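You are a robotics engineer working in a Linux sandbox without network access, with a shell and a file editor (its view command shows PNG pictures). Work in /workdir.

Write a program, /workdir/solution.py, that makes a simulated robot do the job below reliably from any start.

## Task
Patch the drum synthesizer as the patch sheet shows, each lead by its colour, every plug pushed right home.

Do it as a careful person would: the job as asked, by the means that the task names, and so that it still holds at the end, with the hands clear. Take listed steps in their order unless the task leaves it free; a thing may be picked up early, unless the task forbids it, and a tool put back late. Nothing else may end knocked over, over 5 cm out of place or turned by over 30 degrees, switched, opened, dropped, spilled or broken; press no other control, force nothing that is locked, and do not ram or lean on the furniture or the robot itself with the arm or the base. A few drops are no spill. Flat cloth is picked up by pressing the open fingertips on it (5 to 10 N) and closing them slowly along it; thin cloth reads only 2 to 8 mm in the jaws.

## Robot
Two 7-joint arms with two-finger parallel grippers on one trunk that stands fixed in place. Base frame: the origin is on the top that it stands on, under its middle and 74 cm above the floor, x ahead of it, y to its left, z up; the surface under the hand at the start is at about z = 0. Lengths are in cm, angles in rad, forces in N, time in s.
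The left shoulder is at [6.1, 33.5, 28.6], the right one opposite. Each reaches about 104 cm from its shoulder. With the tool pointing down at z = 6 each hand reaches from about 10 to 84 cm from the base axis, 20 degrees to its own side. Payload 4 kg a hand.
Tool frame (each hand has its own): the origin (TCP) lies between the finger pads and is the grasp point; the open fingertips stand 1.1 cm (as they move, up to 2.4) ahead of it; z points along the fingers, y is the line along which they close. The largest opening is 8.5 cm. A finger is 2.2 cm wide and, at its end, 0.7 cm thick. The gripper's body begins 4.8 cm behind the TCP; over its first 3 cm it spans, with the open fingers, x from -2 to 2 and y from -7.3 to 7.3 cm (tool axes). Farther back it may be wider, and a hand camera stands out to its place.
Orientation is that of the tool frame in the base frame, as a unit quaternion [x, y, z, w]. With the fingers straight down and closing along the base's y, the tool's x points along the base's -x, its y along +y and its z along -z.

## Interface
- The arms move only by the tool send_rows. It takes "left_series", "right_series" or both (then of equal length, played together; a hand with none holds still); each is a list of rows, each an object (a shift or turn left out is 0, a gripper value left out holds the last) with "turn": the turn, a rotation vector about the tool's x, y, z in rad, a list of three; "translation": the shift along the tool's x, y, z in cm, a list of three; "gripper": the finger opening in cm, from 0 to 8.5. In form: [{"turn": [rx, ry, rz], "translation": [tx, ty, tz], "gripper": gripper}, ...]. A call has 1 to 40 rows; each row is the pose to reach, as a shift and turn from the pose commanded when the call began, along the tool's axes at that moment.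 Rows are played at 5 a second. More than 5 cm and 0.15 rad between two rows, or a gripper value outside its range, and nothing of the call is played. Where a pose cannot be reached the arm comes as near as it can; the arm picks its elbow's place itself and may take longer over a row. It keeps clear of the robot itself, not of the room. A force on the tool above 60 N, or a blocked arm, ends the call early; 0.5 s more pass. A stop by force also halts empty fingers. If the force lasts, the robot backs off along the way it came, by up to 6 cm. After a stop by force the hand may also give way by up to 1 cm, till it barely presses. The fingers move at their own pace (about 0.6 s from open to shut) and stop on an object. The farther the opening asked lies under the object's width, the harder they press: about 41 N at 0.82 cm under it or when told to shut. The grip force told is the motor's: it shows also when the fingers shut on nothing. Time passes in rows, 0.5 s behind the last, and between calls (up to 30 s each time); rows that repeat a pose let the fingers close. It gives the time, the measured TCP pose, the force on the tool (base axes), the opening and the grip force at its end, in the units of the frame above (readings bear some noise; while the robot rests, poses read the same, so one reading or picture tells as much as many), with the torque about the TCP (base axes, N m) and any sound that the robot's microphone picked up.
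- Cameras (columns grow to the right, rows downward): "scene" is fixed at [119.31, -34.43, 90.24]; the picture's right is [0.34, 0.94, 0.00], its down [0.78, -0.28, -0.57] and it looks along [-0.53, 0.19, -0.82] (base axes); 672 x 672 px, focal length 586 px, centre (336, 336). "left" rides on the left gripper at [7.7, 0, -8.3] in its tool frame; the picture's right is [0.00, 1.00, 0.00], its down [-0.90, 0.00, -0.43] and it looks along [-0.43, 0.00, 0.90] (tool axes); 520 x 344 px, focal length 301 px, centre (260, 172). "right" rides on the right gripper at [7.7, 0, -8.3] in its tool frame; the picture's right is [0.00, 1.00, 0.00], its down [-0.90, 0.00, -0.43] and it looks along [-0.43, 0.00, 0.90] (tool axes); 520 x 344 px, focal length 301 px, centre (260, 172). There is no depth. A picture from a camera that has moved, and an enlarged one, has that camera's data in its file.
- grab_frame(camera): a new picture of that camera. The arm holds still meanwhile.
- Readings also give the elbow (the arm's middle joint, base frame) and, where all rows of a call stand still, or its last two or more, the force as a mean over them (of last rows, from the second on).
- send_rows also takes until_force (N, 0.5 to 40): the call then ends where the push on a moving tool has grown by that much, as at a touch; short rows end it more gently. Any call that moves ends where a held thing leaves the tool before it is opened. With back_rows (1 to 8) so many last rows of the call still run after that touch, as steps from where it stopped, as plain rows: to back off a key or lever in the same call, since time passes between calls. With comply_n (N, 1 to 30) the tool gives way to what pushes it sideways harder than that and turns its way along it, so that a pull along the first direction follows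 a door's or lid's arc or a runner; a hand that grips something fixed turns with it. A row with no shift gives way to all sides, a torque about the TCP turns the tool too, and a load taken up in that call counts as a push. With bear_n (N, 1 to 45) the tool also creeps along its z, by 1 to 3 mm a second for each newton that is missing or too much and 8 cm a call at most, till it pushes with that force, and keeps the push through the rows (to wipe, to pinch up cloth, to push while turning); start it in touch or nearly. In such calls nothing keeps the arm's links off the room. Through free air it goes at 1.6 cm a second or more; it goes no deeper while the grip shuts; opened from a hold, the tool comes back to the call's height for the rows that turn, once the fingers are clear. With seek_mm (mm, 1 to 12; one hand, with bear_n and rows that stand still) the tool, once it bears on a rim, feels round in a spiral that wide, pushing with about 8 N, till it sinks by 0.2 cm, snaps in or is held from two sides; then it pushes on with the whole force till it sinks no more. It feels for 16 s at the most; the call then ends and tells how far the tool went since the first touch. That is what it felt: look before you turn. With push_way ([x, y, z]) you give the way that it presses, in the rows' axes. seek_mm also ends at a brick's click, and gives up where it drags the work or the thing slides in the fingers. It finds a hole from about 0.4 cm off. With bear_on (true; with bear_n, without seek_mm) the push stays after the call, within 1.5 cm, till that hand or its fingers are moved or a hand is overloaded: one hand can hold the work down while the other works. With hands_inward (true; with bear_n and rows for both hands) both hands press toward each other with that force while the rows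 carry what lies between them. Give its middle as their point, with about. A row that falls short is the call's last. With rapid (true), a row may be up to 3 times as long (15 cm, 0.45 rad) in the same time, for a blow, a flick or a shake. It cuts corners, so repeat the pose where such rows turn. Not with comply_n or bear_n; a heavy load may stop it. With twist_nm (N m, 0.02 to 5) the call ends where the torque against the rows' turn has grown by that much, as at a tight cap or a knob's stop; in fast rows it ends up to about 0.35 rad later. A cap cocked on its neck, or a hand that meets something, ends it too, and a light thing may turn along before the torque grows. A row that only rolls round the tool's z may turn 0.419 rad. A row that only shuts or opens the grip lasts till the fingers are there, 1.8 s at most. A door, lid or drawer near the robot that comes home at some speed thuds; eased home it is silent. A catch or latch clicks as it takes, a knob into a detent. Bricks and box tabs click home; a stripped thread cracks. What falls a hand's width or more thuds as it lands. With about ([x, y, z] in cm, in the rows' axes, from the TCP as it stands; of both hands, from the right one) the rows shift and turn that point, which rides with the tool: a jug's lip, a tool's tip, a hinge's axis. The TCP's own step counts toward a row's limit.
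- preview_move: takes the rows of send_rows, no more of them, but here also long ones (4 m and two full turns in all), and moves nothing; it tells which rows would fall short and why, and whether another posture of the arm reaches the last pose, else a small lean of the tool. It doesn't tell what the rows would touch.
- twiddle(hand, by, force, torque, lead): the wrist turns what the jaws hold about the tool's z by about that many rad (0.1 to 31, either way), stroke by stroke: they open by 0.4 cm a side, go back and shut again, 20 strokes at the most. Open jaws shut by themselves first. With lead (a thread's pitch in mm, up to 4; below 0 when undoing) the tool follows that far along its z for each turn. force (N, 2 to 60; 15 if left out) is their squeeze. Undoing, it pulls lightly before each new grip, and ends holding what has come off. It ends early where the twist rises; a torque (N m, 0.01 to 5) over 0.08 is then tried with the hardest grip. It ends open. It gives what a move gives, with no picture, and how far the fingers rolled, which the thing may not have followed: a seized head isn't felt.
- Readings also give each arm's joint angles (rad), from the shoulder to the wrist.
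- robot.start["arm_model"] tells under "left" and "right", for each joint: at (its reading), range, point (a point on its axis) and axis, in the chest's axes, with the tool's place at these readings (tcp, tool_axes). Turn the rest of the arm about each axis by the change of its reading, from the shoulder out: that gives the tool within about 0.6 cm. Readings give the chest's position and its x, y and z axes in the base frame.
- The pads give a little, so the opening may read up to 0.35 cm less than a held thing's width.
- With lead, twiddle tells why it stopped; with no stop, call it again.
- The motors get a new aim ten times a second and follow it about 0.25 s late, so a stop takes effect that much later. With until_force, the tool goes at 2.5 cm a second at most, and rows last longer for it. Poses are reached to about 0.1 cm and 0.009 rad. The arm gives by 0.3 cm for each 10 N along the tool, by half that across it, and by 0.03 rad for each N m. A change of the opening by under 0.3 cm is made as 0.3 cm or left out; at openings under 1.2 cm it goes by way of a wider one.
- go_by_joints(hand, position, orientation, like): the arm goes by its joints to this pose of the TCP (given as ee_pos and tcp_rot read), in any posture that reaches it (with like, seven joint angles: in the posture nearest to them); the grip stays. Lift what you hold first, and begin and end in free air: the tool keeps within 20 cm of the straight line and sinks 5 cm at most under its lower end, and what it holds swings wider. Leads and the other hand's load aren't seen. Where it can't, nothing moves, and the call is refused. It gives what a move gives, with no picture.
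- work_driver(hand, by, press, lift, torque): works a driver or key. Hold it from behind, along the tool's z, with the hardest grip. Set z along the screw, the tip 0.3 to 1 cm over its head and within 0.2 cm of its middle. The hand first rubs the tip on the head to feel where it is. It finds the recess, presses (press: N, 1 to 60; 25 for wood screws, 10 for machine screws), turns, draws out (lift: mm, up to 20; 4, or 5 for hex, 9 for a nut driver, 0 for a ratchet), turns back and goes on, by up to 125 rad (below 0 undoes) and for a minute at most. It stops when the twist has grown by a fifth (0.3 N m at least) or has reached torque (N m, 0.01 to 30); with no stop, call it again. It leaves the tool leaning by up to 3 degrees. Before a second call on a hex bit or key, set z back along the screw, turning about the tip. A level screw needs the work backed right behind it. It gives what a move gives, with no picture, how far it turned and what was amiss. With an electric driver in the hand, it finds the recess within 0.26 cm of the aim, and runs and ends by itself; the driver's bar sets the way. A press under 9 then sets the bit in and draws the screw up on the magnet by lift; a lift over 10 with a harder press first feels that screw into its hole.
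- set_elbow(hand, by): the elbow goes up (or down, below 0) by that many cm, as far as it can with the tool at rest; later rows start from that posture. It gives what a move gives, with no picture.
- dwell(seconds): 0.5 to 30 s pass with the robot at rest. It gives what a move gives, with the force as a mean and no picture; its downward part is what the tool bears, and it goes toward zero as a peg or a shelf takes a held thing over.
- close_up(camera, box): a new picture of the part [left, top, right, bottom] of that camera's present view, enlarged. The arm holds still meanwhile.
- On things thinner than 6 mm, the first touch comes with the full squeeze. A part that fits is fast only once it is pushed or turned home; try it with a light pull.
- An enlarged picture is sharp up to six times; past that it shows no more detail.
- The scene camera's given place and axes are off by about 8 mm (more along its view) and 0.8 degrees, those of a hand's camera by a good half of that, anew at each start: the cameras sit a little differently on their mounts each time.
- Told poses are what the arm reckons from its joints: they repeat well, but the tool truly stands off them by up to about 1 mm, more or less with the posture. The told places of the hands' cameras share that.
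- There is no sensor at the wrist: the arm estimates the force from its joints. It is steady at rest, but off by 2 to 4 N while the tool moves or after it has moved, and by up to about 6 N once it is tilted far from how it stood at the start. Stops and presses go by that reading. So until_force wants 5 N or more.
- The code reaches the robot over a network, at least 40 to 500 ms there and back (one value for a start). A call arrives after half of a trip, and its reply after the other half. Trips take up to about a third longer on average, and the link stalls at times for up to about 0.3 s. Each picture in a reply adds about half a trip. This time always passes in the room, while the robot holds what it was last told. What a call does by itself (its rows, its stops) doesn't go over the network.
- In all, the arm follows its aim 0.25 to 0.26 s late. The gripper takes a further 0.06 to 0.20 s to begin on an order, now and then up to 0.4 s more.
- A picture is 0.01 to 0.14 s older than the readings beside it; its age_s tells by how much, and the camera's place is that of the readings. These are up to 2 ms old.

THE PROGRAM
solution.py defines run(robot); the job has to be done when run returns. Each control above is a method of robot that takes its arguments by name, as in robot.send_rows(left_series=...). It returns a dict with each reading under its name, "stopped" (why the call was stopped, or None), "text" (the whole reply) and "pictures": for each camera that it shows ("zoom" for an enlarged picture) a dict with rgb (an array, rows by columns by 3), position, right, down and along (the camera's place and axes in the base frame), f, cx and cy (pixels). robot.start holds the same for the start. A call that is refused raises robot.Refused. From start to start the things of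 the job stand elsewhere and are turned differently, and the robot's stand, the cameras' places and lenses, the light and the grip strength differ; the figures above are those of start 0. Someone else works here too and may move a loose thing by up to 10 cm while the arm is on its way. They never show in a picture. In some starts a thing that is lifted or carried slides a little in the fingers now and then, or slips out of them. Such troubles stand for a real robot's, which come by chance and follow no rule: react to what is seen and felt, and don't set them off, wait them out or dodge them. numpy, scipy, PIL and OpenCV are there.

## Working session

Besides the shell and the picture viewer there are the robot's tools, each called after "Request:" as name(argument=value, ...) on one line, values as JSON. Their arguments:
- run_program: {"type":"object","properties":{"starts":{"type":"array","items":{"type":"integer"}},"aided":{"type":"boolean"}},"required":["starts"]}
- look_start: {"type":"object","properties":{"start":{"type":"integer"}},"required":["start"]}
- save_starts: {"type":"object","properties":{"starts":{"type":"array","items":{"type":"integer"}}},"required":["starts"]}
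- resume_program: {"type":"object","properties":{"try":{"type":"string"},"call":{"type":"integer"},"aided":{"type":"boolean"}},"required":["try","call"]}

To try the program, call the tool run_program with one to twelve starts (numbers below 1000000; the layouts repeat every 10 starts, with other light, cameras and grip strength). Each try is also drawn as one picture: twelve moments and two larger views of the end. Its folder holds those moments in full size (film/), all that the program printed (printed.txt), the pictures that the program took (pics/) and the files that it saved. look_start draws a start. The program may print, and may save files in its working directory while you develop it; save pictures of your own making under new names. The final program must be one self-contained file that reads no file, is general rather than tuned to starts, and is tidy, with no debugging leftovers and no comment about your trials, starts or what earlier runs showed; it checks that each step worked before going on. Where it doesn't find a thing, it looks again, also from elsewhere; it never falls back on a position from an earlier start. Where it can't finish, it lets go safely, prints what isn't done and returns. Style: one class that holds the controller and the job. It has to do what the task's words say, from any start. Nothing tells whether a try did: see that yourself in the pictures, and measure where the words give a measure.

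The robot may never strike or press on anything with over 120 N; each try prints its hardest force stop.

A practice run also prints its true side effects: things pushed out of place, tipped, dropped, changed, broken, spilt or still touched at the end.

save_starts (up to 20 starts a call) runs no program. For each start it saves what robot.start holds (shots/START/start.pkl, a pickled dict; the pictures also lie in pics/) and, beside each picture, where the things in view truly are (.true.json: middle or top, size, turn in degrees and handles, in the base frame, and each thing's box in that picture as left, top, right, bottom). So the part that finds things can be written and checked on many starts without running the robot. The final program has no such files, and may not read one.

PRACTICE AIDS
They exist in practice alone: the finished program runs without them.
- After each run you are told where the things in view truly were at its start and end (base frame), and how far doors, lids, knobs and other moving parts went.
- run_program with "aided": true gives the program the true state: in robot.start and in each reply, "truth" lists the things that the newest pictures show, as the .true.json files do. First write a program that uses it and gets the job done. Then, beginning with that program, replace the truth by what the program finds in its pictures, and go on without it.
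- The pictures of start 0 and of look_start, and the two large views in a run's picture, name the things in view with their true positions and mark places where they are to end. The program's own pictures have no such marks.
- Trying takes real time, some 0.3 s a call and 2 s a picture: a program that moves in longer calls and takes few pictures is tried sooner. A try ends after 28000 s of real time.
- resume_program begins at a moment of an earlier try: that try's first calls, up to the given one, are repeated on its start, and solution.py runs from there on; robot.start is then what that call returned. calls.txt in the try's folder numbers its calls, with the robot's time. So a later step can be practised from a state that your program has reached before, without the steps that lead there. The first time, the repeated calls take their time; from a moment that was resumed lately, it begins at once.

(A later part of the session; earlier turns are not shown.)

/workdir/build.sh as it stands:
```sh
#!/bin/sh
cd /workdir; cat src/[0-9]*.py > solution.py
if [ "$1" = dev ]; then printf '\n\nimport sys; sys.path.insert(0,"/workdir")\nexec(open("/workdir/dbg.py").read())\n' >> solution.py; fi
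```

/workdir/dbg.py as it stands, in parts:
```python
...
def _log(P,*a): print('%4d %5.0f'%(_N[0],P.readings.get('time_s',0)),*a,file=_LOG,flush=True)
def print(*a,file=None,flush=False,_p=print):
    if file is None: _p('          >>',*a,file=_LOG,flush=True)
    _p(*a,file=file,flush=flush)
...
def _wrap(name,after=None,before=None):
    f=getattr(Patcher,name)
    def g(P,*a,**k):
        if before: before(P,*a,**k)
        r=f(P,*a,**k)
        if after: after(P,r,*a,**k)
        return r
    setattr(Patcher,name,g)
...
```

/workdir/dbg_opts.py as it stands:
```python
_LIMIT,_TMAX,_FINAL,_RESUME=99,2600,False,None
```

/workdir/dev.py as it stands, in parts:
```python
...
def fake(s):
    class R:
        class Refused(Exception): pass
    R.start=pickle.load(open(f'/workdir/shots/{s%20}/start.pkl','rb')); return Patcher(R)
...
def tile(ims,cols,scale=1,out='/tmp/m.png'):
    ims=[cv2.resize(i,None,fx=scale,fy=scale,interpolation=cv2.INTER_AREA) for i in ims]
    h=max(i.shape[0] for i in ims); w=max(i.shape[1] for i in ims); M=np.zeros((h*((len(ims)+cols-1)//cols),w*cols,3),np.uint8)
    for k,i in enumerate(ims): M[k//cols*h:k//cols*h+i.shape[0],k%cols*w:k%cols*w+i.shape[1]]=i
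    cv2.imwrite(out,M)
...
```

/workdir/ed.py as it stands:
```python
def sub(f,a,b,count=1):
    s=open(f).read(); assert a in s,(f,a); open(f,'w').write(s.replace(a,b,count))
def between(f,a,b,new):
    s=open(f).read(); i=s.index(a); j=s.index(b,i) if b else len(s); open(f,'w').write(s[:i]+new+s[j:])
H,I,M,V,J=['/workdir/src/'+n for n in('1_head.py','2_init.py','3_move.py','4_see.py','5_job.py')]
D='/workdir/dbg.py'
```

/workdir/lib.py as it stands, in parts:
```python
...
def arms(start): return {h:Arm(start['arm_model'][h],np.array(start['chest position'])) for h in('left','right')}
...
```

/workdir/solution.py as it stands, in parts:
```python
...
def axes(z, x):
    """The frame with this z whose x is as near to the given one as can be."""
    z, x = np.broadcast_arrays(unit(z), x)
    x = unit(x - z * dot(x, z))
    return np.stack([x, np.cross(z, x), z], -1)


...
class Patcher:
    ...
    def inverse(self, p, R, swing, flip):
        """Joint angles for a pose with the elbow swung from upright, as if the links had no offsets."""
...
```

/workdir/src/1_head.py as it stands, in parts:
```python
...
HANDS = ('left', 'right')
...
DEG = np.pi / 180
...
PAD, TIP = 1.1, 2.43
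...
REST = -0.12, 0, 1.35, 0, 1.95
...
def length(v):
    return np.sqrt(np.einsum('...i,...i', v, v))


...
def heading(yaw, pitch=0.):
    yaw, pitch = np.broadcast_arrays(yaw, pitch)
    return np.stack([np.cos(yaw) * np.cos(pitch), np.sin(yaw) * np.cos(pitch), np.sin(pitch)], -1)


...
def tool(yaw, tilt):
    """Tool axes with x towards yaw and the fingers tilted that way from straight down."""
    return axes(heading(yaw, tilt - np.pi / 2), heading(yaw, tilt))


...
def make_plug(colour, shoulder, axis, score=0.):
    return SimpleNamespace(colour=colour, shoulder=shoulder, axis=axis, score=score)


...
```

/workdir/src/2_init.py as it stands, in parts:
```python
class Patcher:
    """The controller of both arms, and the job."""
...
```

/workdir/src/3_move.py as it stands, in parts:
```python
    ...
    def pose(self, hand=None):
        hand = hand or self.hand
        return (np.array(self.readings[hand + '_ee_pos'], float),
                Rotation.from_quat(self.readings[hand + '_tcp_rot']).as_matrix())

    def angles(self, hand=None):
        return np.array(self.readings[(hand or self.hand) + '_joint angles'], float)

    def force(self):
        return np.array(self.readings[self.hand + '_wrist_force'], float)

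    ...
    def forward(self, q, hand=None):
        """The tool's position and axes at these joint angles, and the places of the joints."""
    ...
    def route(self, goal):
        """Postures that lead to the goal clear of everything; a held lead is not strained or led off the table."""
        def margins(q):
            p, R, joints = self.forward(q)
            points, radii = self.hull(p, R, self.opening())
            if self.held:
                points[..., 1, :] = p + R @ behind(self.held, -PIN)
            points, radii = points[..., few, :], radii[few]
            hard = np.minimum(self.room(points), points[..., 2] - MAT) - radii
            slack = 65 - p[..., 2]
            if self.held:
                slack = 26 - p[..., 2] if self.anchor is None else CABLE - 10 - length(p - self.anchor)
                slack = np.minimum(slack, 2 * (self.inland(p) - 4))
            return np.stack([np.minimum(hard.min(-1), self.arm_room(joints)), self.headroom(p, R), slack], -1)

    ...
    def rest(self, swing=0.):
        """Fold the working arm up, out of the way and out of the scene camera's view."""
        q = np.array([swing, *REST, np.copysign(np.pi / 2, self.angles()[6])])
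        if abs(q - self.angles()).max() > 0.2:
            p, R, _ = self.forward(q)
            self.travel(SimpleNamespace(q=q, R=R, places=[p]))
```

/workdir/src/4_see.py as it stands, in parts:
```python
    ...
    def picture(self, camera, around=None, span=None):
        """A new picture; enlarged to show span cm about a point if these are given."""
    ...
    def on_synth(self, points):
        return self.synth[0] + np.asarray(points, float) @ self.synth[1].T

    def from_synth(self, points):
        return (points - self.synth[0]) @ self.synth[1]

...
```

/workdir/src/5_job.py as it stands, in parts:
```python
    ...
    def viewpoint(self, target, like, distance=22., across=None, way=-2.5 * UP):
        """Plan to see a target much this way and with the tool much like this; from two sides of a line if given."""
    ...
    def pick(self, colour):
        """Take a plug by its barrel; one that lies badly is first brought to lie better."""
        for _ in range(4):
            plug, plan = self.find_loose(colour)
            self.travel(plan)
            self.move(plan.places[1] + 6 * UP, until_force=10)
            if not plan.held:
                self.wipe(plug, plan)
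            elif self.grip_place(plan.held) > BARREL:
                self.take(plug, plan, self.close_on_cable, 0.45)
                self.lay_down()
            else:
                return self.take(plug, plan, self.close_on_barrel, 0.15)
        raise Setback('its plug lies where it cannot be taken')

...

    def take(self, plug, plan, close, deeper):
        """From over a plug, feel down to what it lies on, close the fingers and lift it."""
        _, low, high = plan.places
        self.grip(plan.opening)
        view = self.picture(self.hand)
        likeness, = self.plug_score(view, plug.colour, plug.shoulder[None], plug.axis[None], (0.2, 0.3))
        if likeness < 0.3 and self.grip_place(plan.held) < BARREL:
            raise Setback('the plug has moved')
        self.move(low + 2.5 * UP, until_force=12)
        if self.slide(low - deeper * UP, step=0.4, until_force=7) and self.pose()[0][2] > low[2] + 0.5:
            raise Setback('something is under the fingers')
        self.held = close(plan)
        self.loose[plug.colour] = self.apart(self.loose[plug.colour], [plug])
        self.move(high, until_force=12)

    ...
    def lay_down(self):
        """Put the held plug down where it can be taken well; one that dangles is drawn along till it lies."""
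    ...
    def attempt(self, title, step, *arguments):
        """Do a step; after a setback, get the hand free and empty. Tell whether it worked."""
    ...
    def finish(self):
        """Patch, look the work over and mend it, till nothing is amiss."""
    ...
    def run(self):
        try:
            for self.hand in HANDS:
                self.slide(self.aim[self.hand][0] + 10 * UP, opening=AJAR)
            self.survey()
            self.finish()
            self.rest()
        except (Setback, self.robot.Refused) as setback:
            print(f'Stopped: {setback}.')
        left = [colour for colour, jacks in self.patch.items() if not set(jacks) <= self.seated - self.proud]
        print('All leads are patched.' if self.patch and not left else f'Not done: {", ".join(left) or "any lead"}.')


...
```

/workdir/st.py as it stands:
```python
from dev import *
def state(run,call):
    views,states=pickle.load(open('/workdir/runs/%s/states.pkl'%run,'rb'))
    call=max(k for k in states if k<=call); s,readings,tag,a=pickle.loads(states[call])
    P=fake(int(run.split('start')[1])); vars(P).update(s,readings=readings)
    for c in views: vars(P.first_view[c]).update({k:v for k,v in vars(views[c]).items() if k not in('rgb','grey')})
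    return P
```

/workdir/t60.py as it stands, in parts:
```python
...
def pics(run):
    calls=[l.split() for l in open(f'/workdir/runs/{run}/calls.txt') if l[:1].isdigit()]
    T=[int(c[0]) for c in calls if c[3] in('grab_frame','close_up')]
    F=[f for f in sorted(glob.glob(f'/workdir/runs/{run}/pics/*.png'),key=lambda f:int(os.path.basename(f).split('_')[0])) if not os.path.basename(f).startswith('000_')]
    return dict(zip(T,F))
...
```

```bash
cd /workdir && cat > t64.py <<'E'
from st import *
from multiprocessing import Pool
def one(run):
    P=state(run,10**6); P.held=None; out=[]; rng=np.random.default_rng(1)
    def setq(q):
        p,R,_=P.forward(q); P.readings=dict(P.readings); P.readings.update({P.hand+'_joint angles':q,P.hand+'_ee_pos':p,P.hand+'_tcp_rot':Rotation.from_matrix(R).as_quat(),P.hand+'_wrist_force':[0,0,0]}); P.aim[P.hand]=(p,R)
    path=[]
    def leap(q,pose=None,h=2):
        path.append(P.forward(np.linspace(P.angles(),q,10))[0]); setq(q); return False
    P.leap=leap; P.climb=lambda *a:None; P.picture=lambda *a:None
    tr=P.travel
    def travel(plan):
        path.clear(); t=time.time()
        try: tr(plan)
        except Setback as e: out.append((-1,0,0,0,0,0,0)); return
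        X=np.vstack(path); d=length(P.from_synth(X)[:,:2]); i=d.argmax()
        out.append((d[i]-max(55,d[0],d[-1])+0j.real if d[i]>max(55,d[0],d[-1]) else 0,*P.from_synth(X[i]),*X[i][:2],time.time()-t))
    P.travel=travel
    for rep in range(40):
        tgt=P.on_synth([rng.uniform(-48,40),rng.uniform(-10,10),-4]); way=heading(rng.uniform(0,7),-rng.uniform(30,90)*DEG)
        plan=P.viewpoint(tgt,tool(rng.uniform(0,7),0.5),28.,way=25*way)
        if plan: P.travel(plan)
        if rep%3==0: P.rest()
    return run,np.array(out),P.synth[0]
if __name__=='__main__':
    for run,o,s in Pool(2).map(one,[f'033_start{s}' if s!=74 else '032_start64' for s in range(70,80)]):
        print(run,s[:2].round(0),len(o),'fail',(o[:,0]<0).sum(),'>6:',(o[:,0]>6).sum(),'>15:',(o[:,0]>15).sum(),'worst',o[o[:,0].argmax(),:6].round(0),'t %.1f'%o[:,6].mean())
E
OMP_NUM_THREADS=1 python3 t64.py; python3 - <<'E'
from ed import *
sub(M,'''            slack = 65 - p[..., 2]
''','''            slack = np.minimum(65 - p[..., 2], (55 - length((p - self.synth[0])[..., :2])) / 2)
''')
sub(M,'''"""Postures that lead to the goal clear of everything; a held lead is not strained or led off the table."""''','''"""Postures that lead to the goal near the work and clear of it; a held lead stays slack and on the table."""''')
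E
./build.sh; echo; OMP_NUM_THREADS=1 python3 t64.py
```

```text
033_start70 [ 59. -15.] 54 fail 0 >6: 0 >15: 0 worst [  0.   7.  34.  43.  29. -33.] t 0.1
033_start71 [62. 27.] 54 fail 0 >6: 1 >15: 0 worst [  8.  20. -60.  38.  42.  86.] t 0.1
033_start72 [ 58. -20.] 54 fail 0 >6: 0 >15: 0 worst [  0.  11.  30.  43.  29. -33.] t 0.1
033_start73 [ 62. -24.] 54 fail 0 >6: 0 >15: 0 worst [  0.  17.  29.  43.  29. -33.] t 0.1
032_start64 [ 70. -30.] 54 fail 0 >6: 0 >15: 0 worst [  0.  26.  31.  43.  29. -33.] t 0.1
033_start75 [ 58. -14.] 54 fail 0 >6: 0 >15: 0 worst [  0.   7.  34.  43.  29. -33.] t 0.1
033_start76 [ 59. -14.] 54 fail 0 >6: 0 >15: 0 worst [  0.   8.  34.  43.  29. -33.] t 0.1
033_start77 [ 59. -20.] 54 fail 0 >6: 0 >15: 0 worst [  0.  12.  30.  43.  29. -33.] t 0.1
033_start78 [ 59. -14.] 54 fail 0 >6: 0 >15: 0 worst [  0.   8.  34.  43.  29. -33.] t 0.1
033_start79 [61. 27.] 54 fail 0 >6: 0 >15: 0 worst [ 0. 32. -6. 43. 29. 33.] t 0.1

033_start70 [ 59. -15.] 54 fail 0 >6: 0 >15: 0 worst [  0.   7.  34.  43.  29. -33.] t 0.1
033_start71 [62. 27.] 54 fail 0 >6: 0 >15: 0 worst [ 0. 32. -6. 43. 29. 33.] t 0.1
033_start72 [ 58. -20.] 54 fail 0 >6: 0 >15: 0 worst [  0.  11.  30.  43.  29. -33.] t 0.1
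033_start73 [ 62. -24.] 54 fail 0 >6: 0 >15: 0 worst [  0.  17.  29.  43.  29. -33.] t 0.1
032_start64 [ 70. -30.] 54 fail 0 >6: 0 >15: 0 worst [  0.  26.  31.  43.  29. -33.] t 0.1
033_start75 [ 58. -14.] 54 fail 0 >6: 0 >15: 0 worst [  0.   7.  34.  43.  29. -33.] t 0.1
033_start76 [ 59. -14.] 54 fail 0 >6: 0 >15: 0 worst [  0.   8.  34.  43.  29. -33.] t 0.1
033_start77 [ 59. -20.] 54 fail 0 >6: 0 >15: 0 worst [  0.  12.  30.  43.  29. -33.] t 0.1
033_start78 [ 59. -14.] 54 fail 0 >6: 0 >15: 0 worst [  0.   8.  34.  43.  29. -33.] t 0.1
033_start79 [61. 27.] 54 fail 0 >6: 0 >15: 0 worst [ 0. 32. -6. 43. 29. 33.] t 0.1
```

```bash
cd /workdir && cat runs/038_start85/printed.txt | cut -c1-200; python3 - <<'E'
from t60 import *
F=pics('035_start85'); 
for k in sorted(F)[-24:]:
    j=json.load(open(F[k][:-4]+'.json')); print(k,os.path.basename(F[k]),np.round(j['position']),np.round(j['along'],1))
P=fake(5); print(P.arms['right'].range)
E
sed -n '650,678p' runs/035_start85/calls.txt | tr '\n' ';'
```

```text
stopped None
time_s 1249.4
right_ee_pos [73.77, -83.37, 32.19]
right_tcp_rot [0.262, 0.799, -0.216, 0.497]
right_wrist_force [-3.3, 0.7, -1.1]
right_joint angles [-0.274, 0.799, 0.618, 1.321, 1.255, -0.187, 1.593]
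right_elbow [35.1, -41.9, 57.72]
622 663_scene.png [ 87.  16. 111.] [-0.3 -0.2 -0.9]
634 675_zoom.png [67. -2. 33.] [-0.1 -0.1 -1. ]
638 679_scene.png [ 87.  16. 111.] [-0.3 -0.2 -0.9]
639 680_zoom.png [53.  0. 19.] [ 0.4 -0.7 -0.6]
647 688_scene.png [ 87.  16. 111.] [-0.3 -0.2 -0.9]
648 689_scene.png [ 87.  16. 111.] [-0.3 -0.2 -0.9]
650 691_scene.png [ 87.  16. 111.] [-0.3 -0.2 -0.9]
651 692_zoom.png [ 87.  16. 111.] [-0.3 -0.2 -0.9]
652 693_scene.png [ 87.  16. 111.] [-0.3 -0.2 -0.9]
653 694_zoom.png [ 87.  16. 111.] [-0.3 -0.2 -0.9]
655 696_zoom.png [54.  8. 37.] [ 0.1 -0.7 -0.7]
656 697_zoom.png [54.  8. 37.] [ 0.1 -0.7 -0.7]
657 698_zoom.png [54.  8. 37.] [ 0.1 -0.7 -0.7]
660 701_zoom.png [30. -8. 31.] [ 0.8 -0.3 -0.5]
661 702_zoom.png [30. -8. 31.] [ 0.8 -0.3 -0.5]
662 703_zoom.png [30. -8. 31.] [ 0.8 -0.3 -0.5]
665 706_zoom.png [ 33. -32.  31.] [ 0.8  0.4 -0.5]
666 707_zoom.png [ 33. -32.  31.] [ 0.8  0.4 -0.5]
667 708_zoom.png [ 33. -32.  31.] [ 0.8  0.4 -0.5]
670 711_zoom.png [ 63. -45.  33.] [-0.1  0.8 -0.6]
671 712_zoom.png [ 63. -45.  33.] [-0.1  0.8 -0.6]
672 713_zoom.png [ 63. -45.  33.] [-0.1  0.8 -0.6]
673 714_scene.png [ 87.  16. 111.] [-0.3 -0.2 -0.9]
674 715_scene.png [ 87.  16. 111.] [-0.3 -0.2 -0.9]
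[[-3.05 -2.2  -3.05  0.03 -3.05 -2.04 -3.05]
 [ 3.05  2.2   3.05  2.53  3.05  2.04  3.05]]
650 1213.8 s grab_frame;651 1214.0 s close_up;652 1214.2 s grab_frame;653 1214.6 s close_up;654 1219.7 s go_by_joints;655 1219.7 s close_up;656 1219.9 s close_up;657 1220.0 s close_up;658 1222.5 s go_by_joints;659 1224.8 s go_by_joints;660 1224.9 s close_up;661 1225.1 s close_up;662 1225.2 s close_up;663 1228.4 s go_by_joints;664 1231.4 s go_by_joints;665 1231.5 s close_up;666 1231.6 s close_up;667 1231.8 s close_up;668 1234.3 s go_by_joints;669 1236.7 s go_by_joints;670 1236.8 s close_up;671 1236.9 s close_up;672 1237.1 s close_up;673 1238.1 s grab_frame;674 1238.2 s grab_frame;675 1242.5 s go_by_joints;676 1246.2 s go_by_joints;677 1248.6 s go_by_joints;678 1250.6 s go_by_joints;
```

```bash
cd /workdir && python3 - <<'E'
from ed import *
sub(J,'''            self.finish()
            self.rest()
''','''            self.finish()
            if not self.attempt('Folding the arm', self.rest):
                self.rest()
''')
E
./build.sh; cat > t65.py <<'E'
from st import *
P=state('033_start75',10**6); P.held=None
def setq(q):
    p,R,_=P.forward(q); P.readings=dict(P.readings); P.readings.update({P.hand+'_joint angles':q,P.hand+'_ee_pos':p,P.hand+'_tcp_rot':Rotation.from_matrix(R).as_quat(),P.hand+'_wrist_force':[0,0,0]}); P.aim[P.hand]=(p,R)
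path=[]
def leap(q,pose=None,h=2):
    path.append(P.forward(np.linspace(P.angles(),q,10))[0]); setq(q); return False
P.leap=leap; P.climb=lambda *a:None
mid=np.array([-0.274,0.799,0.618,1.321,1.255,-0.187,1.593]); rest=np.array([0,*REST,np.pi/2])
for f in (0.3,0.5,0.7):
  for seed in range(3):
    P.rng=np.random.default_rng(seed); setq(mid+f*(mid-rest)); a=P.pose()[0]; path.clear(); P.rest(); X=np.vstack(path); d=length(P.from_synth(X)[:,:2]); print(a.round(0),len(path),d.max().round(0),X[d.argmax()].round(0))
E
python3 t65.py
```

```text
[ 67. -78.   8.] 3 71.0 [ 73. -83.  35.]
[ 67. -78.   8.] 3 71.0 [ 73. -83.  35.]
[ 67. -78.   8.] 3 71.0 [ 73. -83.  35.]
[ 51. -71.  -4.] 9 58.0 [ 51. -71.  -4.]
[ 51. -71.  -4.] 11 58.0 [ 51. -71.  -4.]
[ 51. -71.  -4.] 12 58.0 [ 51. -71.  -4.]
[ 34. -64.  -6.] 9 55.0 [ 34. -64.  -6.]
[ 34. -64.  -6.] 14 55.0 [ 34. -64.  -6.]
[ 34. -64.  -6.] 8 55.0 [ 34. -64.  -6.]
```

```bash
cd /workdir && cat >> t65.py <<'E'
print('real start')
j=json.load(open('runs/035_start85/pics/711_zoom.json')); A=axes(j['along'],np.array(j['right'])); off,T=P.mount['right']; R=A@T.T; p=np.array(j['position'])-R@off
for flip in (1,-1):
  for sw in (-0.9,-0.4,0,0.4,0.9):
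    aim=p.copy()
    for _ in range(4): q=P.inverse(aim,R,np.array(sw),np.array(flip)); aim=aim+p-P.forward(q)[0]
    lo,hi=P.arms['right'].range
    if (q<lo).any() or (q>hi).any(): continue
    setq(q); path.clear()
    try: P.rest()
    except Setback as e: print(e); continue
    X=np.vstack(path); d=length(P.from_synth(X)[:,:2]); print(q.round(1),len(path),d.max().round(0),X[d.argmax()].round(0))
E
python3 t65.py | sed -n '/real/,$p'; awk 'length>120' solution.py
```

```text
real start
[-0.7  0.9 -1.1  0.9  0.3  1.6 -1.6] 1 34.0 [ 29. -33.  50.]
[-0.5  0.8 -0.5  0.9 -0.2  1.6 -1.4] 1 34.0 [ 29. -33.  50.]
[-0.3  0.7 -0.   0.9 -0.5  1.7 -1.2] 1 34.0 [ 29. -33.  50.]
[-0.1  0.8  0.5  0.9 -0.8  1.8 -1. ] 1 34.0 [ 29. -33.  50.]
[ 0.1  0.9  1.1  1.  -1.2  2.  -0.9] 2 34.0 [ 29. -33.  50.]
[-0.7  0.9 -1.1  0.9 -2.9 -1.6  1.5] 4 39.0 [ 85. -42.  43.]
[-0.5  0.8 -0.5  0.9  3.  -1.6  1.8] 5 54.0 [ 94. -55.  41.]
[-0.3  0.7 -0.   0.9  2.7 -1.7  2. ] 5 35.0 [ 52. -48.  53.]
[-0.1  0.8  0.5  0.9  2.3 -1.8  2.1] 4 34.0 [ 29. -33.  50.]
[ 0.1  0.9  1.1  1.   2.  -2.   2.3] 5 42.0 [ 82. -49.  62.]
```

```bash
cd /workdir && cp dbg_opts.py dbg_opts_plain.py && python3 - <<'E'
import pickle
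from st import *
v,s=pickle.load(open('runs/033_start71/states.pkl','rb')); k=min(s); print(k)
open('dbg_opts.py','w').write(f'''_LIMIT,_TMAX,_FINAL,_RESUME=99,2600,False,('033_start71',{k})
_wrap('creep',lambda P,r,q:_log(P,'creep',r,'dq',P.angles()-q,'F',P.force(),P.from_synth(P.pose()[0]).round(0)))
def _then(P,*a):
    P.aim={{h:P.pose(h) for h in HANDS}}; P.mount_error={{c:np.zeros(6) for c in P.mount_error}}; P.anchor=None
    axis=np.array([np.cos(0.5),0,np.sin(0.5)]); P.held=make_plug('red',np.array([-PAD,0,TIP])+7.65*axis,axis)
    P.attempt('Test',P.lay_down); P.picture('scene'); P.attempt('Rest',P.rest); P.picture('scene')
''')
E
./build.sh dev
```

```text
23
```

Request:
resume_program(try="035_start81", call=132)

```text
start 81: the program ran to its end; ended at 289 s after 21 calls; force stops 0; side effects: none; picture: runs/039_start81/film.png
truly, at the start (base frame, cm): red jack lead middle [84.6, 5.4, 0.4]; red jack plug middle [86.9, 20.2, 0.7], turned 179.0 degrees; red jack plug middle [82.7, 20.2, 0.7], turned 179.0 degrees; blue jack lead middle [17.9, 23.2, 1.4]; yellow jack lead middle [37.9, 23.0, 1.4]; yellow jack plug middle [40.1, 37.9, 1.8], turned 180.0 degrees; yellow jack plug middle [35.9, 37.9, 1.8], turned 180.0 degrees; white jack lead middle [96.4, -5.0, 0.3]; white jack plug middle [100.9, 9.3, 0.7], turned 171.0 degrees; white jack plug middle [96.8, 10.0, 0.7], turned 171.0 degrees; orange jack lead middle [89.7, 13.9, 0.3]; orange jack plug middle [98.7, 24.9, 0.7], turned 153.0 degrees; orange jack plug middle [96.0, 28.3, 0.7], turned 149.0 degrees; green jack lead middle [27.9, 23.1, 1.4]; drum synthesizer volume knob middle [48.6, 17.9, 7.5], turned to 130.0 degrees (shut 0.0, open 270.0); patch sheet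 middle [58.7, -3.9, 13.3], turned -180.0 degrees
truly, at the end (base frame, cm): red jack lead middle [78.8, 25.3, 5.7]; red jack plug middle [87.9, 9.1, 0.8], turned 64.0 degrees; red jack plug middle [89.9, 37.1, 0.8], turned 75.0 degrees; blue jack lead middle [17.9, 23.2, 1.4]; blue jack plug middle [20.1, 38.0, 1.8], turned 180.0 degrees; blue jack plug middle [15.9, 38.0, 1.8], turned 180.0 degrees; yellow jack lead middle [70.2, 38.9, 1.4]; yellow jack plug middle [91.2, 38.3, 1.3], turned 67.0 degrees; yellow jack plug middle [45.5, 36.9, 1.8], turned -83.0 degrees; white jack lead middle [96.4, -5.0, 0.3]; white jack plug middle [100.9, 9.3, 0.7], turned 171.0 degrees; white jack plug middle [96.8, 10.0, 0.7], turned 171.0 degrees; orange jack lead middle [86.3, 34.1, 0.7]; orange jack plug middle [87.1, 16.8, 0.7], turned 5.0 degrees; orange jack plug middle [101.4, 33.7, 0.7], turned 106.0 degrees; green jack lead middle [27.9, 23.1, 1.4]
truly, parts that move: drum synthesizer volume knob turns from 0 (shut) to 270 (open) degrees: 130 at the start, 130 to 130 on the way, 130 at the end; drum synthesizer tune knob turns from 0 (shut) to 270 (open) degrees: 160 at the start, 160 to 160 on the way, 160 at the end; drum synthesizer tempo knob turns from 0 (shut) to 270 (open) degrees: 100 at the start, 100 to 100 on the way, 100 at the end; drum synthesizer decay knob turns from 0 (shut) to 270 (open) degrees: 70 at the start, 70 to 70 on the way, 70 at the end
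```

```bash
cd /workdir; cat runs/039_start81/log.txt | cut -c1-170; python3 - <<'E'
from dev import *
F=sorted(glob.glob('/workdir/runs/039_start81/pics/*scene.png'),key=lambda f:int(f.split('/')[-1].split('_')[0]))[-2:]
tile([cv2.imread(f) for f in F],2,1)
E
```

```text
  23   223 lay_down
  23   223    route vias 1
  24   229 creep False dq [-0.01 -0.01 -0.1   0.02  0.11 -0.   -0.03] F [ 0.7  0.3 -1.2] [-22.  16.   9.]
  26   236 creep False dq [-0.01  0.   -0.11 -0.    0.12  0.01 -0.02] F [ 0.7 -0.3 -0.4] [-22.  17.  11.]
  28   243 creep False dq [-0.01  0.   -0.13  0.01  0.13 -0.   -0.02] F [-0.9  0.5 -1.6] [-22.  19.  14.]
  30   250 creep False dq [-0.01 -0.01 -0.11  0.03  0.11 -0.02 -0.01] F [ 0.8 -0.6 -1.1] [-22.  20.  17.]
  32   257 creep False dq [-0.01 -0.   -0.11  0.01  0.11 -0.01 -0.02] F [ 1.  -1.8 -1.2] [-23.  12.  11.]
  34   264 creep False dq [-0.04  0.01 -0.23 -0.    0.23 -0.03 -0.06] F [ 0.2 -1.9 -2.4] [-25.   3.   9.]
  36   271 creep False dq [-0.06  0.01 -0.24 -0.    0.25 -0.06 -0.06] F [-0.4 -2.8 -3.4] [-27. -10.  10.]
  38   280 letgo [-21. -16.  -4.] 132
  41   284 rest
  44   289 END 0 cpu 1
```

View /tmp/m.png

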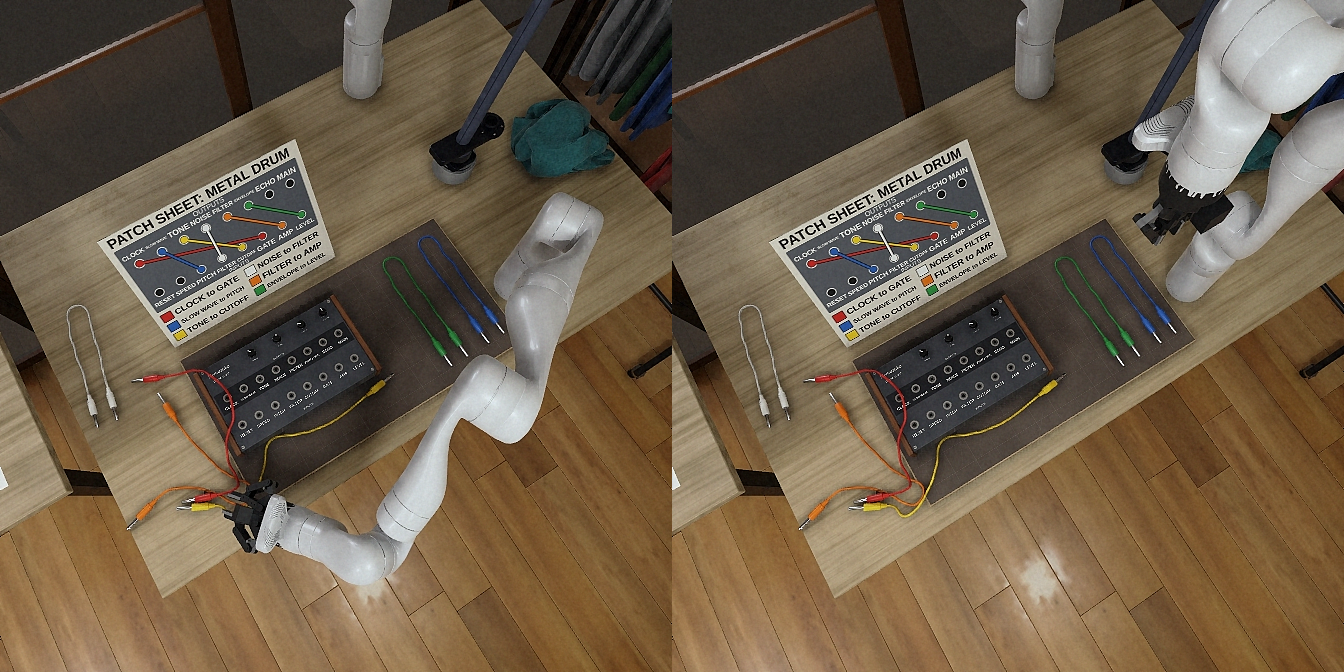

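```bash
cd /workdir && cat >> dbg_opts.py <<'E'
_land=Patcher.landings
def _l(P):
    place,yaw,cost=_land(P); return place,yaw,np.where(P.from_synth(place)[:,0]<0,np.inf,cost)
Patcher.landings=_l
E
./build.sh dev
```

```text
(no output)
```

Request:
resume_program(try="035_start81", call=132)

```text
start 81: the program ran to its end; ended at 260 s after 16 calls; force stops 0; side effects: none; picture: runs/040_start81/film.png
truly, at the start (base frame, cm): red jack lead middle [84.6, 5.4, 0.4]; red jack plug middle [86.9, 20.2, 0.7], turned 179.0 degrees; red jack plug middle [82.7, 20.2, 0.7], turned 179.0 degrees; blue jack lead middle [17.9, 23.2, 1.4]; yellow jack lead middle [37.9, 23.0, 1.4]; yellow jack plug middle [40.1, 37.9, 1.8], turned 180.0 degrees; yellow jack plug middle [35.9, 37.9, 1.8], turned 180.0 degrees; white jack lead middle [96.4, -5.0, 0.3]; white jack plug middle [100.9, 9.3, 0.7], turned 171.0 degrees; white jack plug middle [96.8, 10.0, 0.7], turned 171.0 degrees; orange jack lead middle [89.7, 13.9, 0.3]; orange jack plug middle [98.7, 24.9, 0.7], turned 153.0 degrees; orange jack plug middle [96.0, 28.3, 0.7], turned 149.0 degrees; green jack lead middle [27.9, 23.1, 1.4]; drum synthesizer volume knob middle [48.6, 17.9, 7.5], turned to 130.0 degrees (shut 0.0, open 270.0); patch sheet middle [58.7, -3.9, 13.3], turned -180.0 degrees
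truly, at the end (base frame, cm): red jack lead middle [72.7, 11.3, 3.7]; red jack plug middle [85.6, 20.2, 0.7], turned -43.0 degrees; red jack plug middle [68.7, 21.1, 7.4], turned 64.0 degrees; blue jack lead middle [17.9, 23.2, 1.4]; blue jack plug middle [20.1, 38.0, 1.8], turned 180.0 degrees; blue jack plug middle [15.9, 38.0, 1.8], turned 180.0 degrees; yellow jack lead middle [70.5, 38.3, 1.6]; yellow jack plug middle [91.7, 35.9, 1.4], turned 62.0 degrees; yellow jack plug middle [45.5, 36.8, 1.8], turned -83.0 degrees; white jack lead middle [96.4, -5.0, 0.3]; white jack plug middle [100.9, 9.3, 0.7], turned 171.0 degrees; white jack plug middle [96.8, 10.0, 0.7], turned 171.0 degrees; orange jack lead middle [63.6, 9.8, 2.2]; orange jack plug middle [83.0, 13.5, 1.3], turned -13.0 degrees; orange jack plug middle [69.5, 14.1, 1.8], turned 83.0 degrees; green jack lead middle [27.9, 23.1, 1.4]
truly, parts that move: drum synthesizer volume knob turns from 0 (shut) to 270 (open) degrees: 130 at the start, 130 to 130 on the way, 130 at the end
Test: the arm met something.
```

```bash
cd /workdir; cat runs/040_start81/log.txt | cut -c1-170; python3 - <<'E'
from dev import *
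F=sorted(glob.glob('/workdir/runs/040_start81/pics/*scene.png'),key=lambda f:int(f.split('/')[-1].split('_')[0]))[-1:]
tile([cv2.imread(f)[200:560,40:520] for f in F],1,2)
E
```

```text
  23   223 lay_down
  24   229 creep False dq [-0.01 -0.01 -0.03  0.02  0.03 -0.01 -0.02] F [ 1.7  1.5 -1.1] [-12.  18.   9.]
  26   236 creep False dq [ 0.   -0.    0.01 -0.    0.   -0.   -0.  ] F [ 1.2  0.5 -0.7] [-0. 17. 10.]
  28   242    stop touch 15  tip 7.90  [ 7.4 14.6 10.4] w0.37
  28   242 creep True dq [-0.01  0.09  0.05 -0.13  0.01 -0.02  0.08] F [ 9.4  0.5 -5.1] [ 7. 15. 10.]
          >> Test: the arm met something.
  30   245 lay_down
  31   249    stop touch 15  tip 9.17  [ 6.6 15.  11.7] w0.37
  31   249 creep True dq [-0.02  0.1   0.04 -0.17  0.01  0.    0.11] F [ 7.4  0.7 -3.5] [ 7. 15. 12.]
  33   254    stop touch 6    [-0.4 17.2  7.6] w0.37
  37   257 rest
  39   260 END 0 cpu 1
```

View /tmp/m.png

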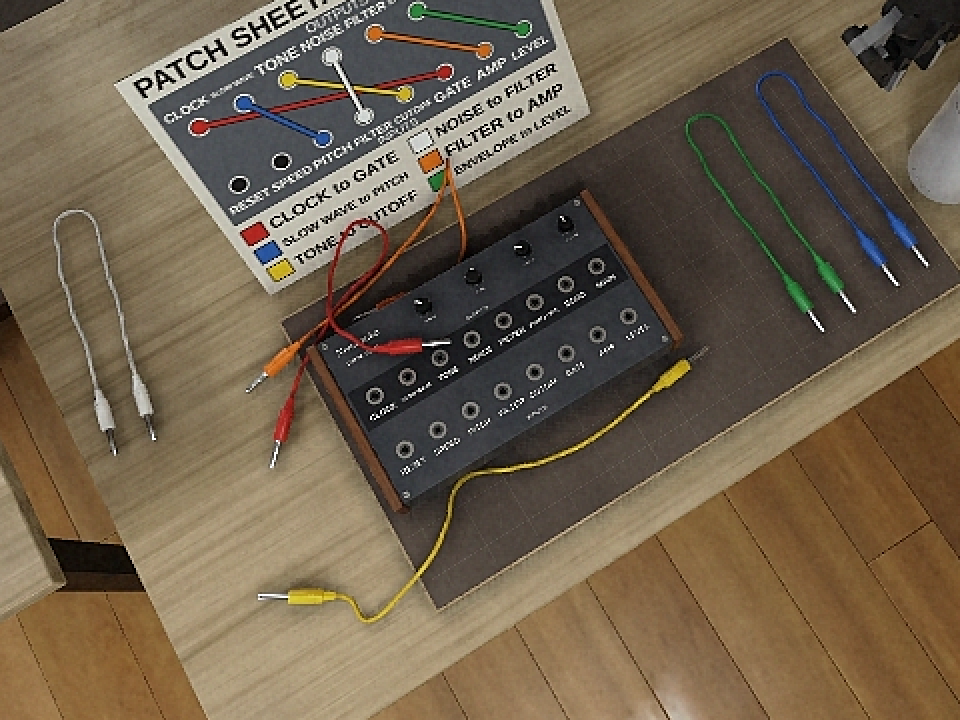

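```bash
cd /workdir && python3 - <<'E'
from ed import *
sub(J,'''                self.take(plug, plan, self.close_on_cable, 0.45)
                self.lay_down()
''','''                self.haul(plug, plan)
''')
sub(J,'''    def take(self, plug, plan, close, deeper):''','''    def haul(self, plug, plan):
        """Take a plug by its cable and lay it down elsewhere. If the lead doesn't follow, it counts as made fast."""
        self.take(plug, plan, self.close_on_cable, 0.45)
        try:
            self.lay_down()
        except Setback:
            if self.anchor is None:
                self.anchor = plan.places[2]
            raise

    def take(self, plug, plan, close, deeper):''')
s=open('dbg_opts.py').read()
s=s.replace("np.where(P.from_synth(place)[:,0]<0,np.inf,cost)","np.where((P.from_synth(place)[:,0]<0)&(P.anchor is None),np.inf,cost)")
s=s.replace("P.attempt('Test',P.lay_down);","P.take=lambda *a:None; P.attempt('Test',P.haul,None,SimpleNamespace(places=[0,0,P.pose()[0]]));")
open('dbg_opts.py','w').write(s)
E
./build.sh dev
```

```text
(no output)
```

Request:
resume_program(try="035_start81", call=132)

```text
start 81: the program ran to its end; ended at 297 s after 24 calls; force stops 0; side effects: none; picture: runs/041_start81/film.png
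truly, at the start (base frame, cm): red jack lead middle [84.6, 5.4, 0.4]; red jack plug middle [86.9, 20.2, 0.7], turned 179.0 degrees; red jack plug middle [82.7, 20.2, 0.7], turned 179.0 degrees; blue jack lead middle [17.9, 23.2, 1.4]; yellow jack lead middle [37.9, 23.0, 1.4]; yellow jack plug middle [40.1, 37.9, 1.8], turned 180.0 degrees; yellow jack plug middle [35.9, 37.9, 1.8], turned 180.0 degrees; white jack lead middle [96.4, -5.0, 0.3]; white jack plug middle [100.9, 9.3, 0.7], turned 171.0 degrees; white jack plug middle [96.8, 10.0, 0.7], turned 171.0 degrees; orange jack lead middle [89.7, 13.9, 0.3]; orange jack plug middle [98.7, 24.9, 0.7], turned 153.0 degrees; orange jack plug middle [96.0, 28.3, 0.7], turned 149.0 degrees; green jack lead middle [27.9, 23.1, 1.4]; drum synthesizer volume knob middle [48.6, 17.9, 7.5], turned to 130.0 degrees (shut 0.0, open 270.0); patch sheet middle [58.7, -3.9, 13.3], turned -180.0 degrees
truly, at the end (base frame, cm): red jack lead middle [82.9, 28.6, 4.2]; red jack plug middle [89.7, 34.6, 0.7], turned -165.0 degrees; red jack plug middle [88.6, 36.0, 1.6], turned 58.0 degrees; blue jack lead middle [17.9, 23.2, 1.4]; blue jack plug middle [20.1, 38.0, 1.8], turned 180.0 degrees; blue jack plug middle [15.9, 38.1, 1.8], turned 180.0 degrees; yellow jack lead middle [70.4, 38.5, 1.6]; yellow jack plug middle [92.2, 37.4, 1.2], turned 70.0 degrees; yellow jack plug middle [45.5, 36.9, 1.8], turned -83.0 degrees; white jack lead middle [96.4, -5.0, 0.3]; white jack plug middle [100.9, 9.3, 0.7], turned 171.0 degrees; white jack plug middle [96.8, 10.0, 0.7], turned 171.0 degrees; orange jack lead middle [80.8, 28.1, 1.5]; orange jack plug middle [79.4, 9.0, 1.8], turned -3.0 degrees; orange jack plug middle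 [83.6, 19.6, 0.8], turned 44.0 degrees; green jack lead middle [27.9, 23.1, 1.4]
truly, parts that move: drum synthesizer volume knob turns from 0 (shut) to 270 (open) degrees: 130 at the start, 130 to 130 on the way, 130 at the end
Test: the arm met something.
```

```bash
cd /workdir; cat runs/041_start81/log.txt | cut -c1-170; python3 - <<'E'
from dev import *
F=sorted(glob.glob('/workdir/runs/041_start81/pics/*scene.png'),key=lambda f:int(f.split('/')[-1].split('_')[0]))[-1:]
tile([cv2.imread(f)[200:600,40:520] for f in F],1,1.6)
E
```

```text
  23   223 lay_down
  24   229 creep False dq [-0.01 -0.   -0.03  0.    0.02  0.   -0.01] F [ 0.5  0.3 -0.5] [-12.  18.   9.]
  26   236 creep False dq [ 0.    0.    0.01 -0.   -0.    0.    0.  ] F [ 1.6  0.3 -0.9] [-0. 17. 10.]
  28   241    stop touch 15  tip 7.85  [ 7.4 14.7 10.4] w0.37
  28   241 creep True dq [-0.02  0.09  0.03 -0.13  0.02 -0.01  0.07] F [ 8.1  1.1 -5.4] [ 7. 15. 10.]
          >> Test: the arm met something.
  30   244 lay_down
  31   253 creep False dq [ 0.04  0.    0.09  0.   -0.09 -0.04  0.05] F [-0.8 -0.4 -0.9] [-18.   9.  14.]
  33   260 creep False dq [ 0.06 -0.    0.13  0.01 -0.15 -0.06  0.07] F [-0.3 -1.5 -1.5] [-29.   2.  16.]
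  35   267 creep False dq [ 0.    0.    0.    0.   -0.03 -0.    0.02] F [ 0.1  0.2 -1.5] [-32.  -4.  15.]
  37   274 creep False dq [ 0.03 -0.    0.06  0.01 -0.06 -0.03  0.02] F [ 1.5 -1.6 -2.9] [-27. -10.  10.]
  39   282 letgo [-20. -14.  -4.] 156
  43   287 rest
  47   296 END 0 cpu 2
```

View /tmp/m.png

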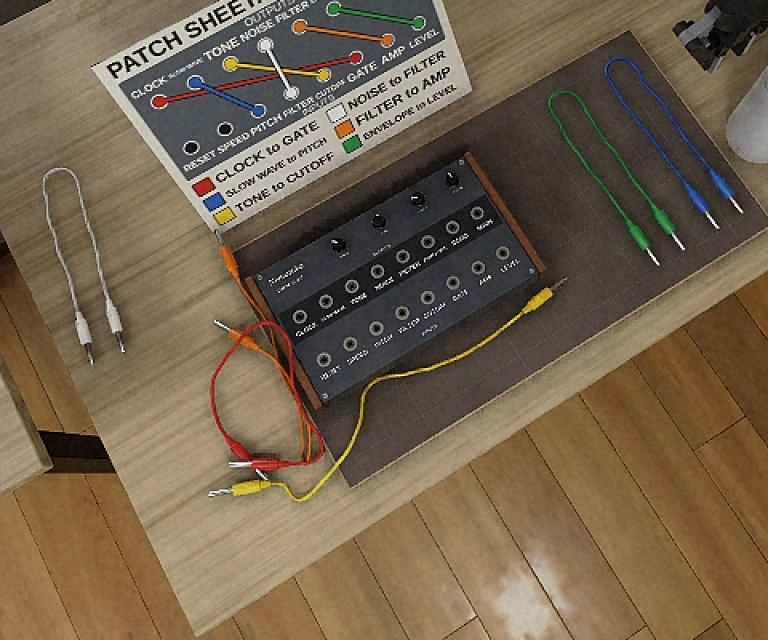

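```bash
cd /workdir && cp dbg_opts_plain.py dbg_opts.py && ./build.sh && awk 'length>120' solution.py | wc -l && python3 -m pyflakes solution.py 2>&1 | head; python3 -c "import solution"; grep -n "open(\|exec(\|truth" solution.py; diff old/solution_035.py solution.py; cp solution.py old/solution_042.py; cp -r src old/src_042
```

```text
0
python3.13: No module named pyflakes
294a295,299
>     def creep(self, q):
>         """Lead the tool slowly along the way that the joints would take it; tell whether something pulled."""
>         p, R, _ = self.forward(np.linspace(self.angles(), q, 26)[1:])
>         return self.rows(list(zip(p, R)), until_force=15)
> 
296c301
<         """Go by the joints in pieces: short ones among the cables, turning back if one of them pulls."""
---
>         """Go by the joints in pieces: short among the cables, slow with one in the fingers; back if one pulls."""
299,300c304,306
<         sweep = length(np.diff(p[:, None] + HOOKS @ R.swapaxes(1, 2), axis=0)).sum(0).max()
<         count = int(max(abs(q - self.angles())[:6].max() / 1.1, among * sweep / 14)) + 1
---
>         hauling = bool(self.held) and self.grip_place(self.held) > BARREL + RELIEF
>         sweep, way = length(np.diff(p[:, None] + HOOKS @ R.swapaxes(1, 2), axis=0)).sum(0).max(), abs(q - self.angles())
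>         count = int(max(way[:6].max() / 1.1, among * sweep / 14, hauling * way.max() / 0.5)) + 1
303c309
<             stopped = self.leap(nodes[k], pose if k == count else None)
---
>             stopped = (hauling and self.creep(nodes[k])) or self.leap(nodes[k], pose if k == count else None)
466c472
<         """Postures that lead to the goal clear of everything; a held lead is not strained or led off the table."""
---
>         """Postures that lead to the goal near the work and clear of it; a held lead stays slack and on the table."""
474c480
<             slack = 65 - p[..., 2]
---
>             slack = np.minimum(65 - p[..., 2], (55 - length((p - self.synth[0])[..., :2])) / 2)
853a860,871
>     def crossings(self, views, plug):
>         """How clearly, from 0 to 1, another lead shows within a finger's reach of each point of a plug's cable."""
>         reach, yaw = grid((0.4, 0.8, 1.2, 1.6, 2), np.arange(0, 360, 15) * DEG)
>         points, seen = plug.cable[:, None] + reach[:, None] * heading(yaw), []
>         for view in views:
>             scale = view.f / length(plug.shoulder - view.at)
>             disc = cv2.getStructuringElement(cv2.MORPH_ELLIPSE, (int(0.9 * scale) | 1,) * 2)
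>             lines = np.max([cv2.morphologyEx(blur(self.tint(view, colour), 0.1 * scale), cv2.MORPH_TOPHAT, disc)
>                             for colour in self.patch if colour != plug.colour] + [0 * view.grey], 0)
>             seen.append((ramp(sample(lines, project(view, points)), 0.5, 0.8) * ramp(reach, 2.4, 1.2)).max(1))
>         return np.min(seen, 0)
> 
1093a1112
>                 plug.crossed = self.crossings(views, plug)
1142,1143c1161,1162
<         """Plan to take a plug by its cable, which the fingers may meet much more askew."""
<         k, back, skew, tilt = grid([k for k in (3, 4, 6, 8, 11) if k < len(plug.cable) - 1], (0, 1),
---
>         """Plan to take a plug by its cable, which the fingers may meet much more askew, away from other leads."""
>         k, back, skew, tilt = grid([k for k in (3, 4, 5, 6, 8, 11) if k < len(plug.cable) - 1], (0, 1),
1153a1173
>         cost += 4 * plug.crossed[k]
1211,1212c1231
<                 self.take(plug, plan, self.close_on_cable, 0.45)
<                 self.lay_down()
---
>                 self.haul(plug, plan)
1229a1249,1258
>     def haul(self, plug, plan):
>         """Take a plug by its cable and lay it down elsewhere. If the lead doesn't follow, it counts as made fast."""
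>         self.take(plug, plan, self.close_on_cable, 0.45)
>         try:
>             self.lay_down()
>         except Setback:
>             if self.anchor is None:
>                 self.anchor = plan.places[2]
>             raise
> 
1654c1683,1684
<             self.rest()
---
>             if not self.attempt('Folding the arm', self.rest):
>                 self.rest()
```

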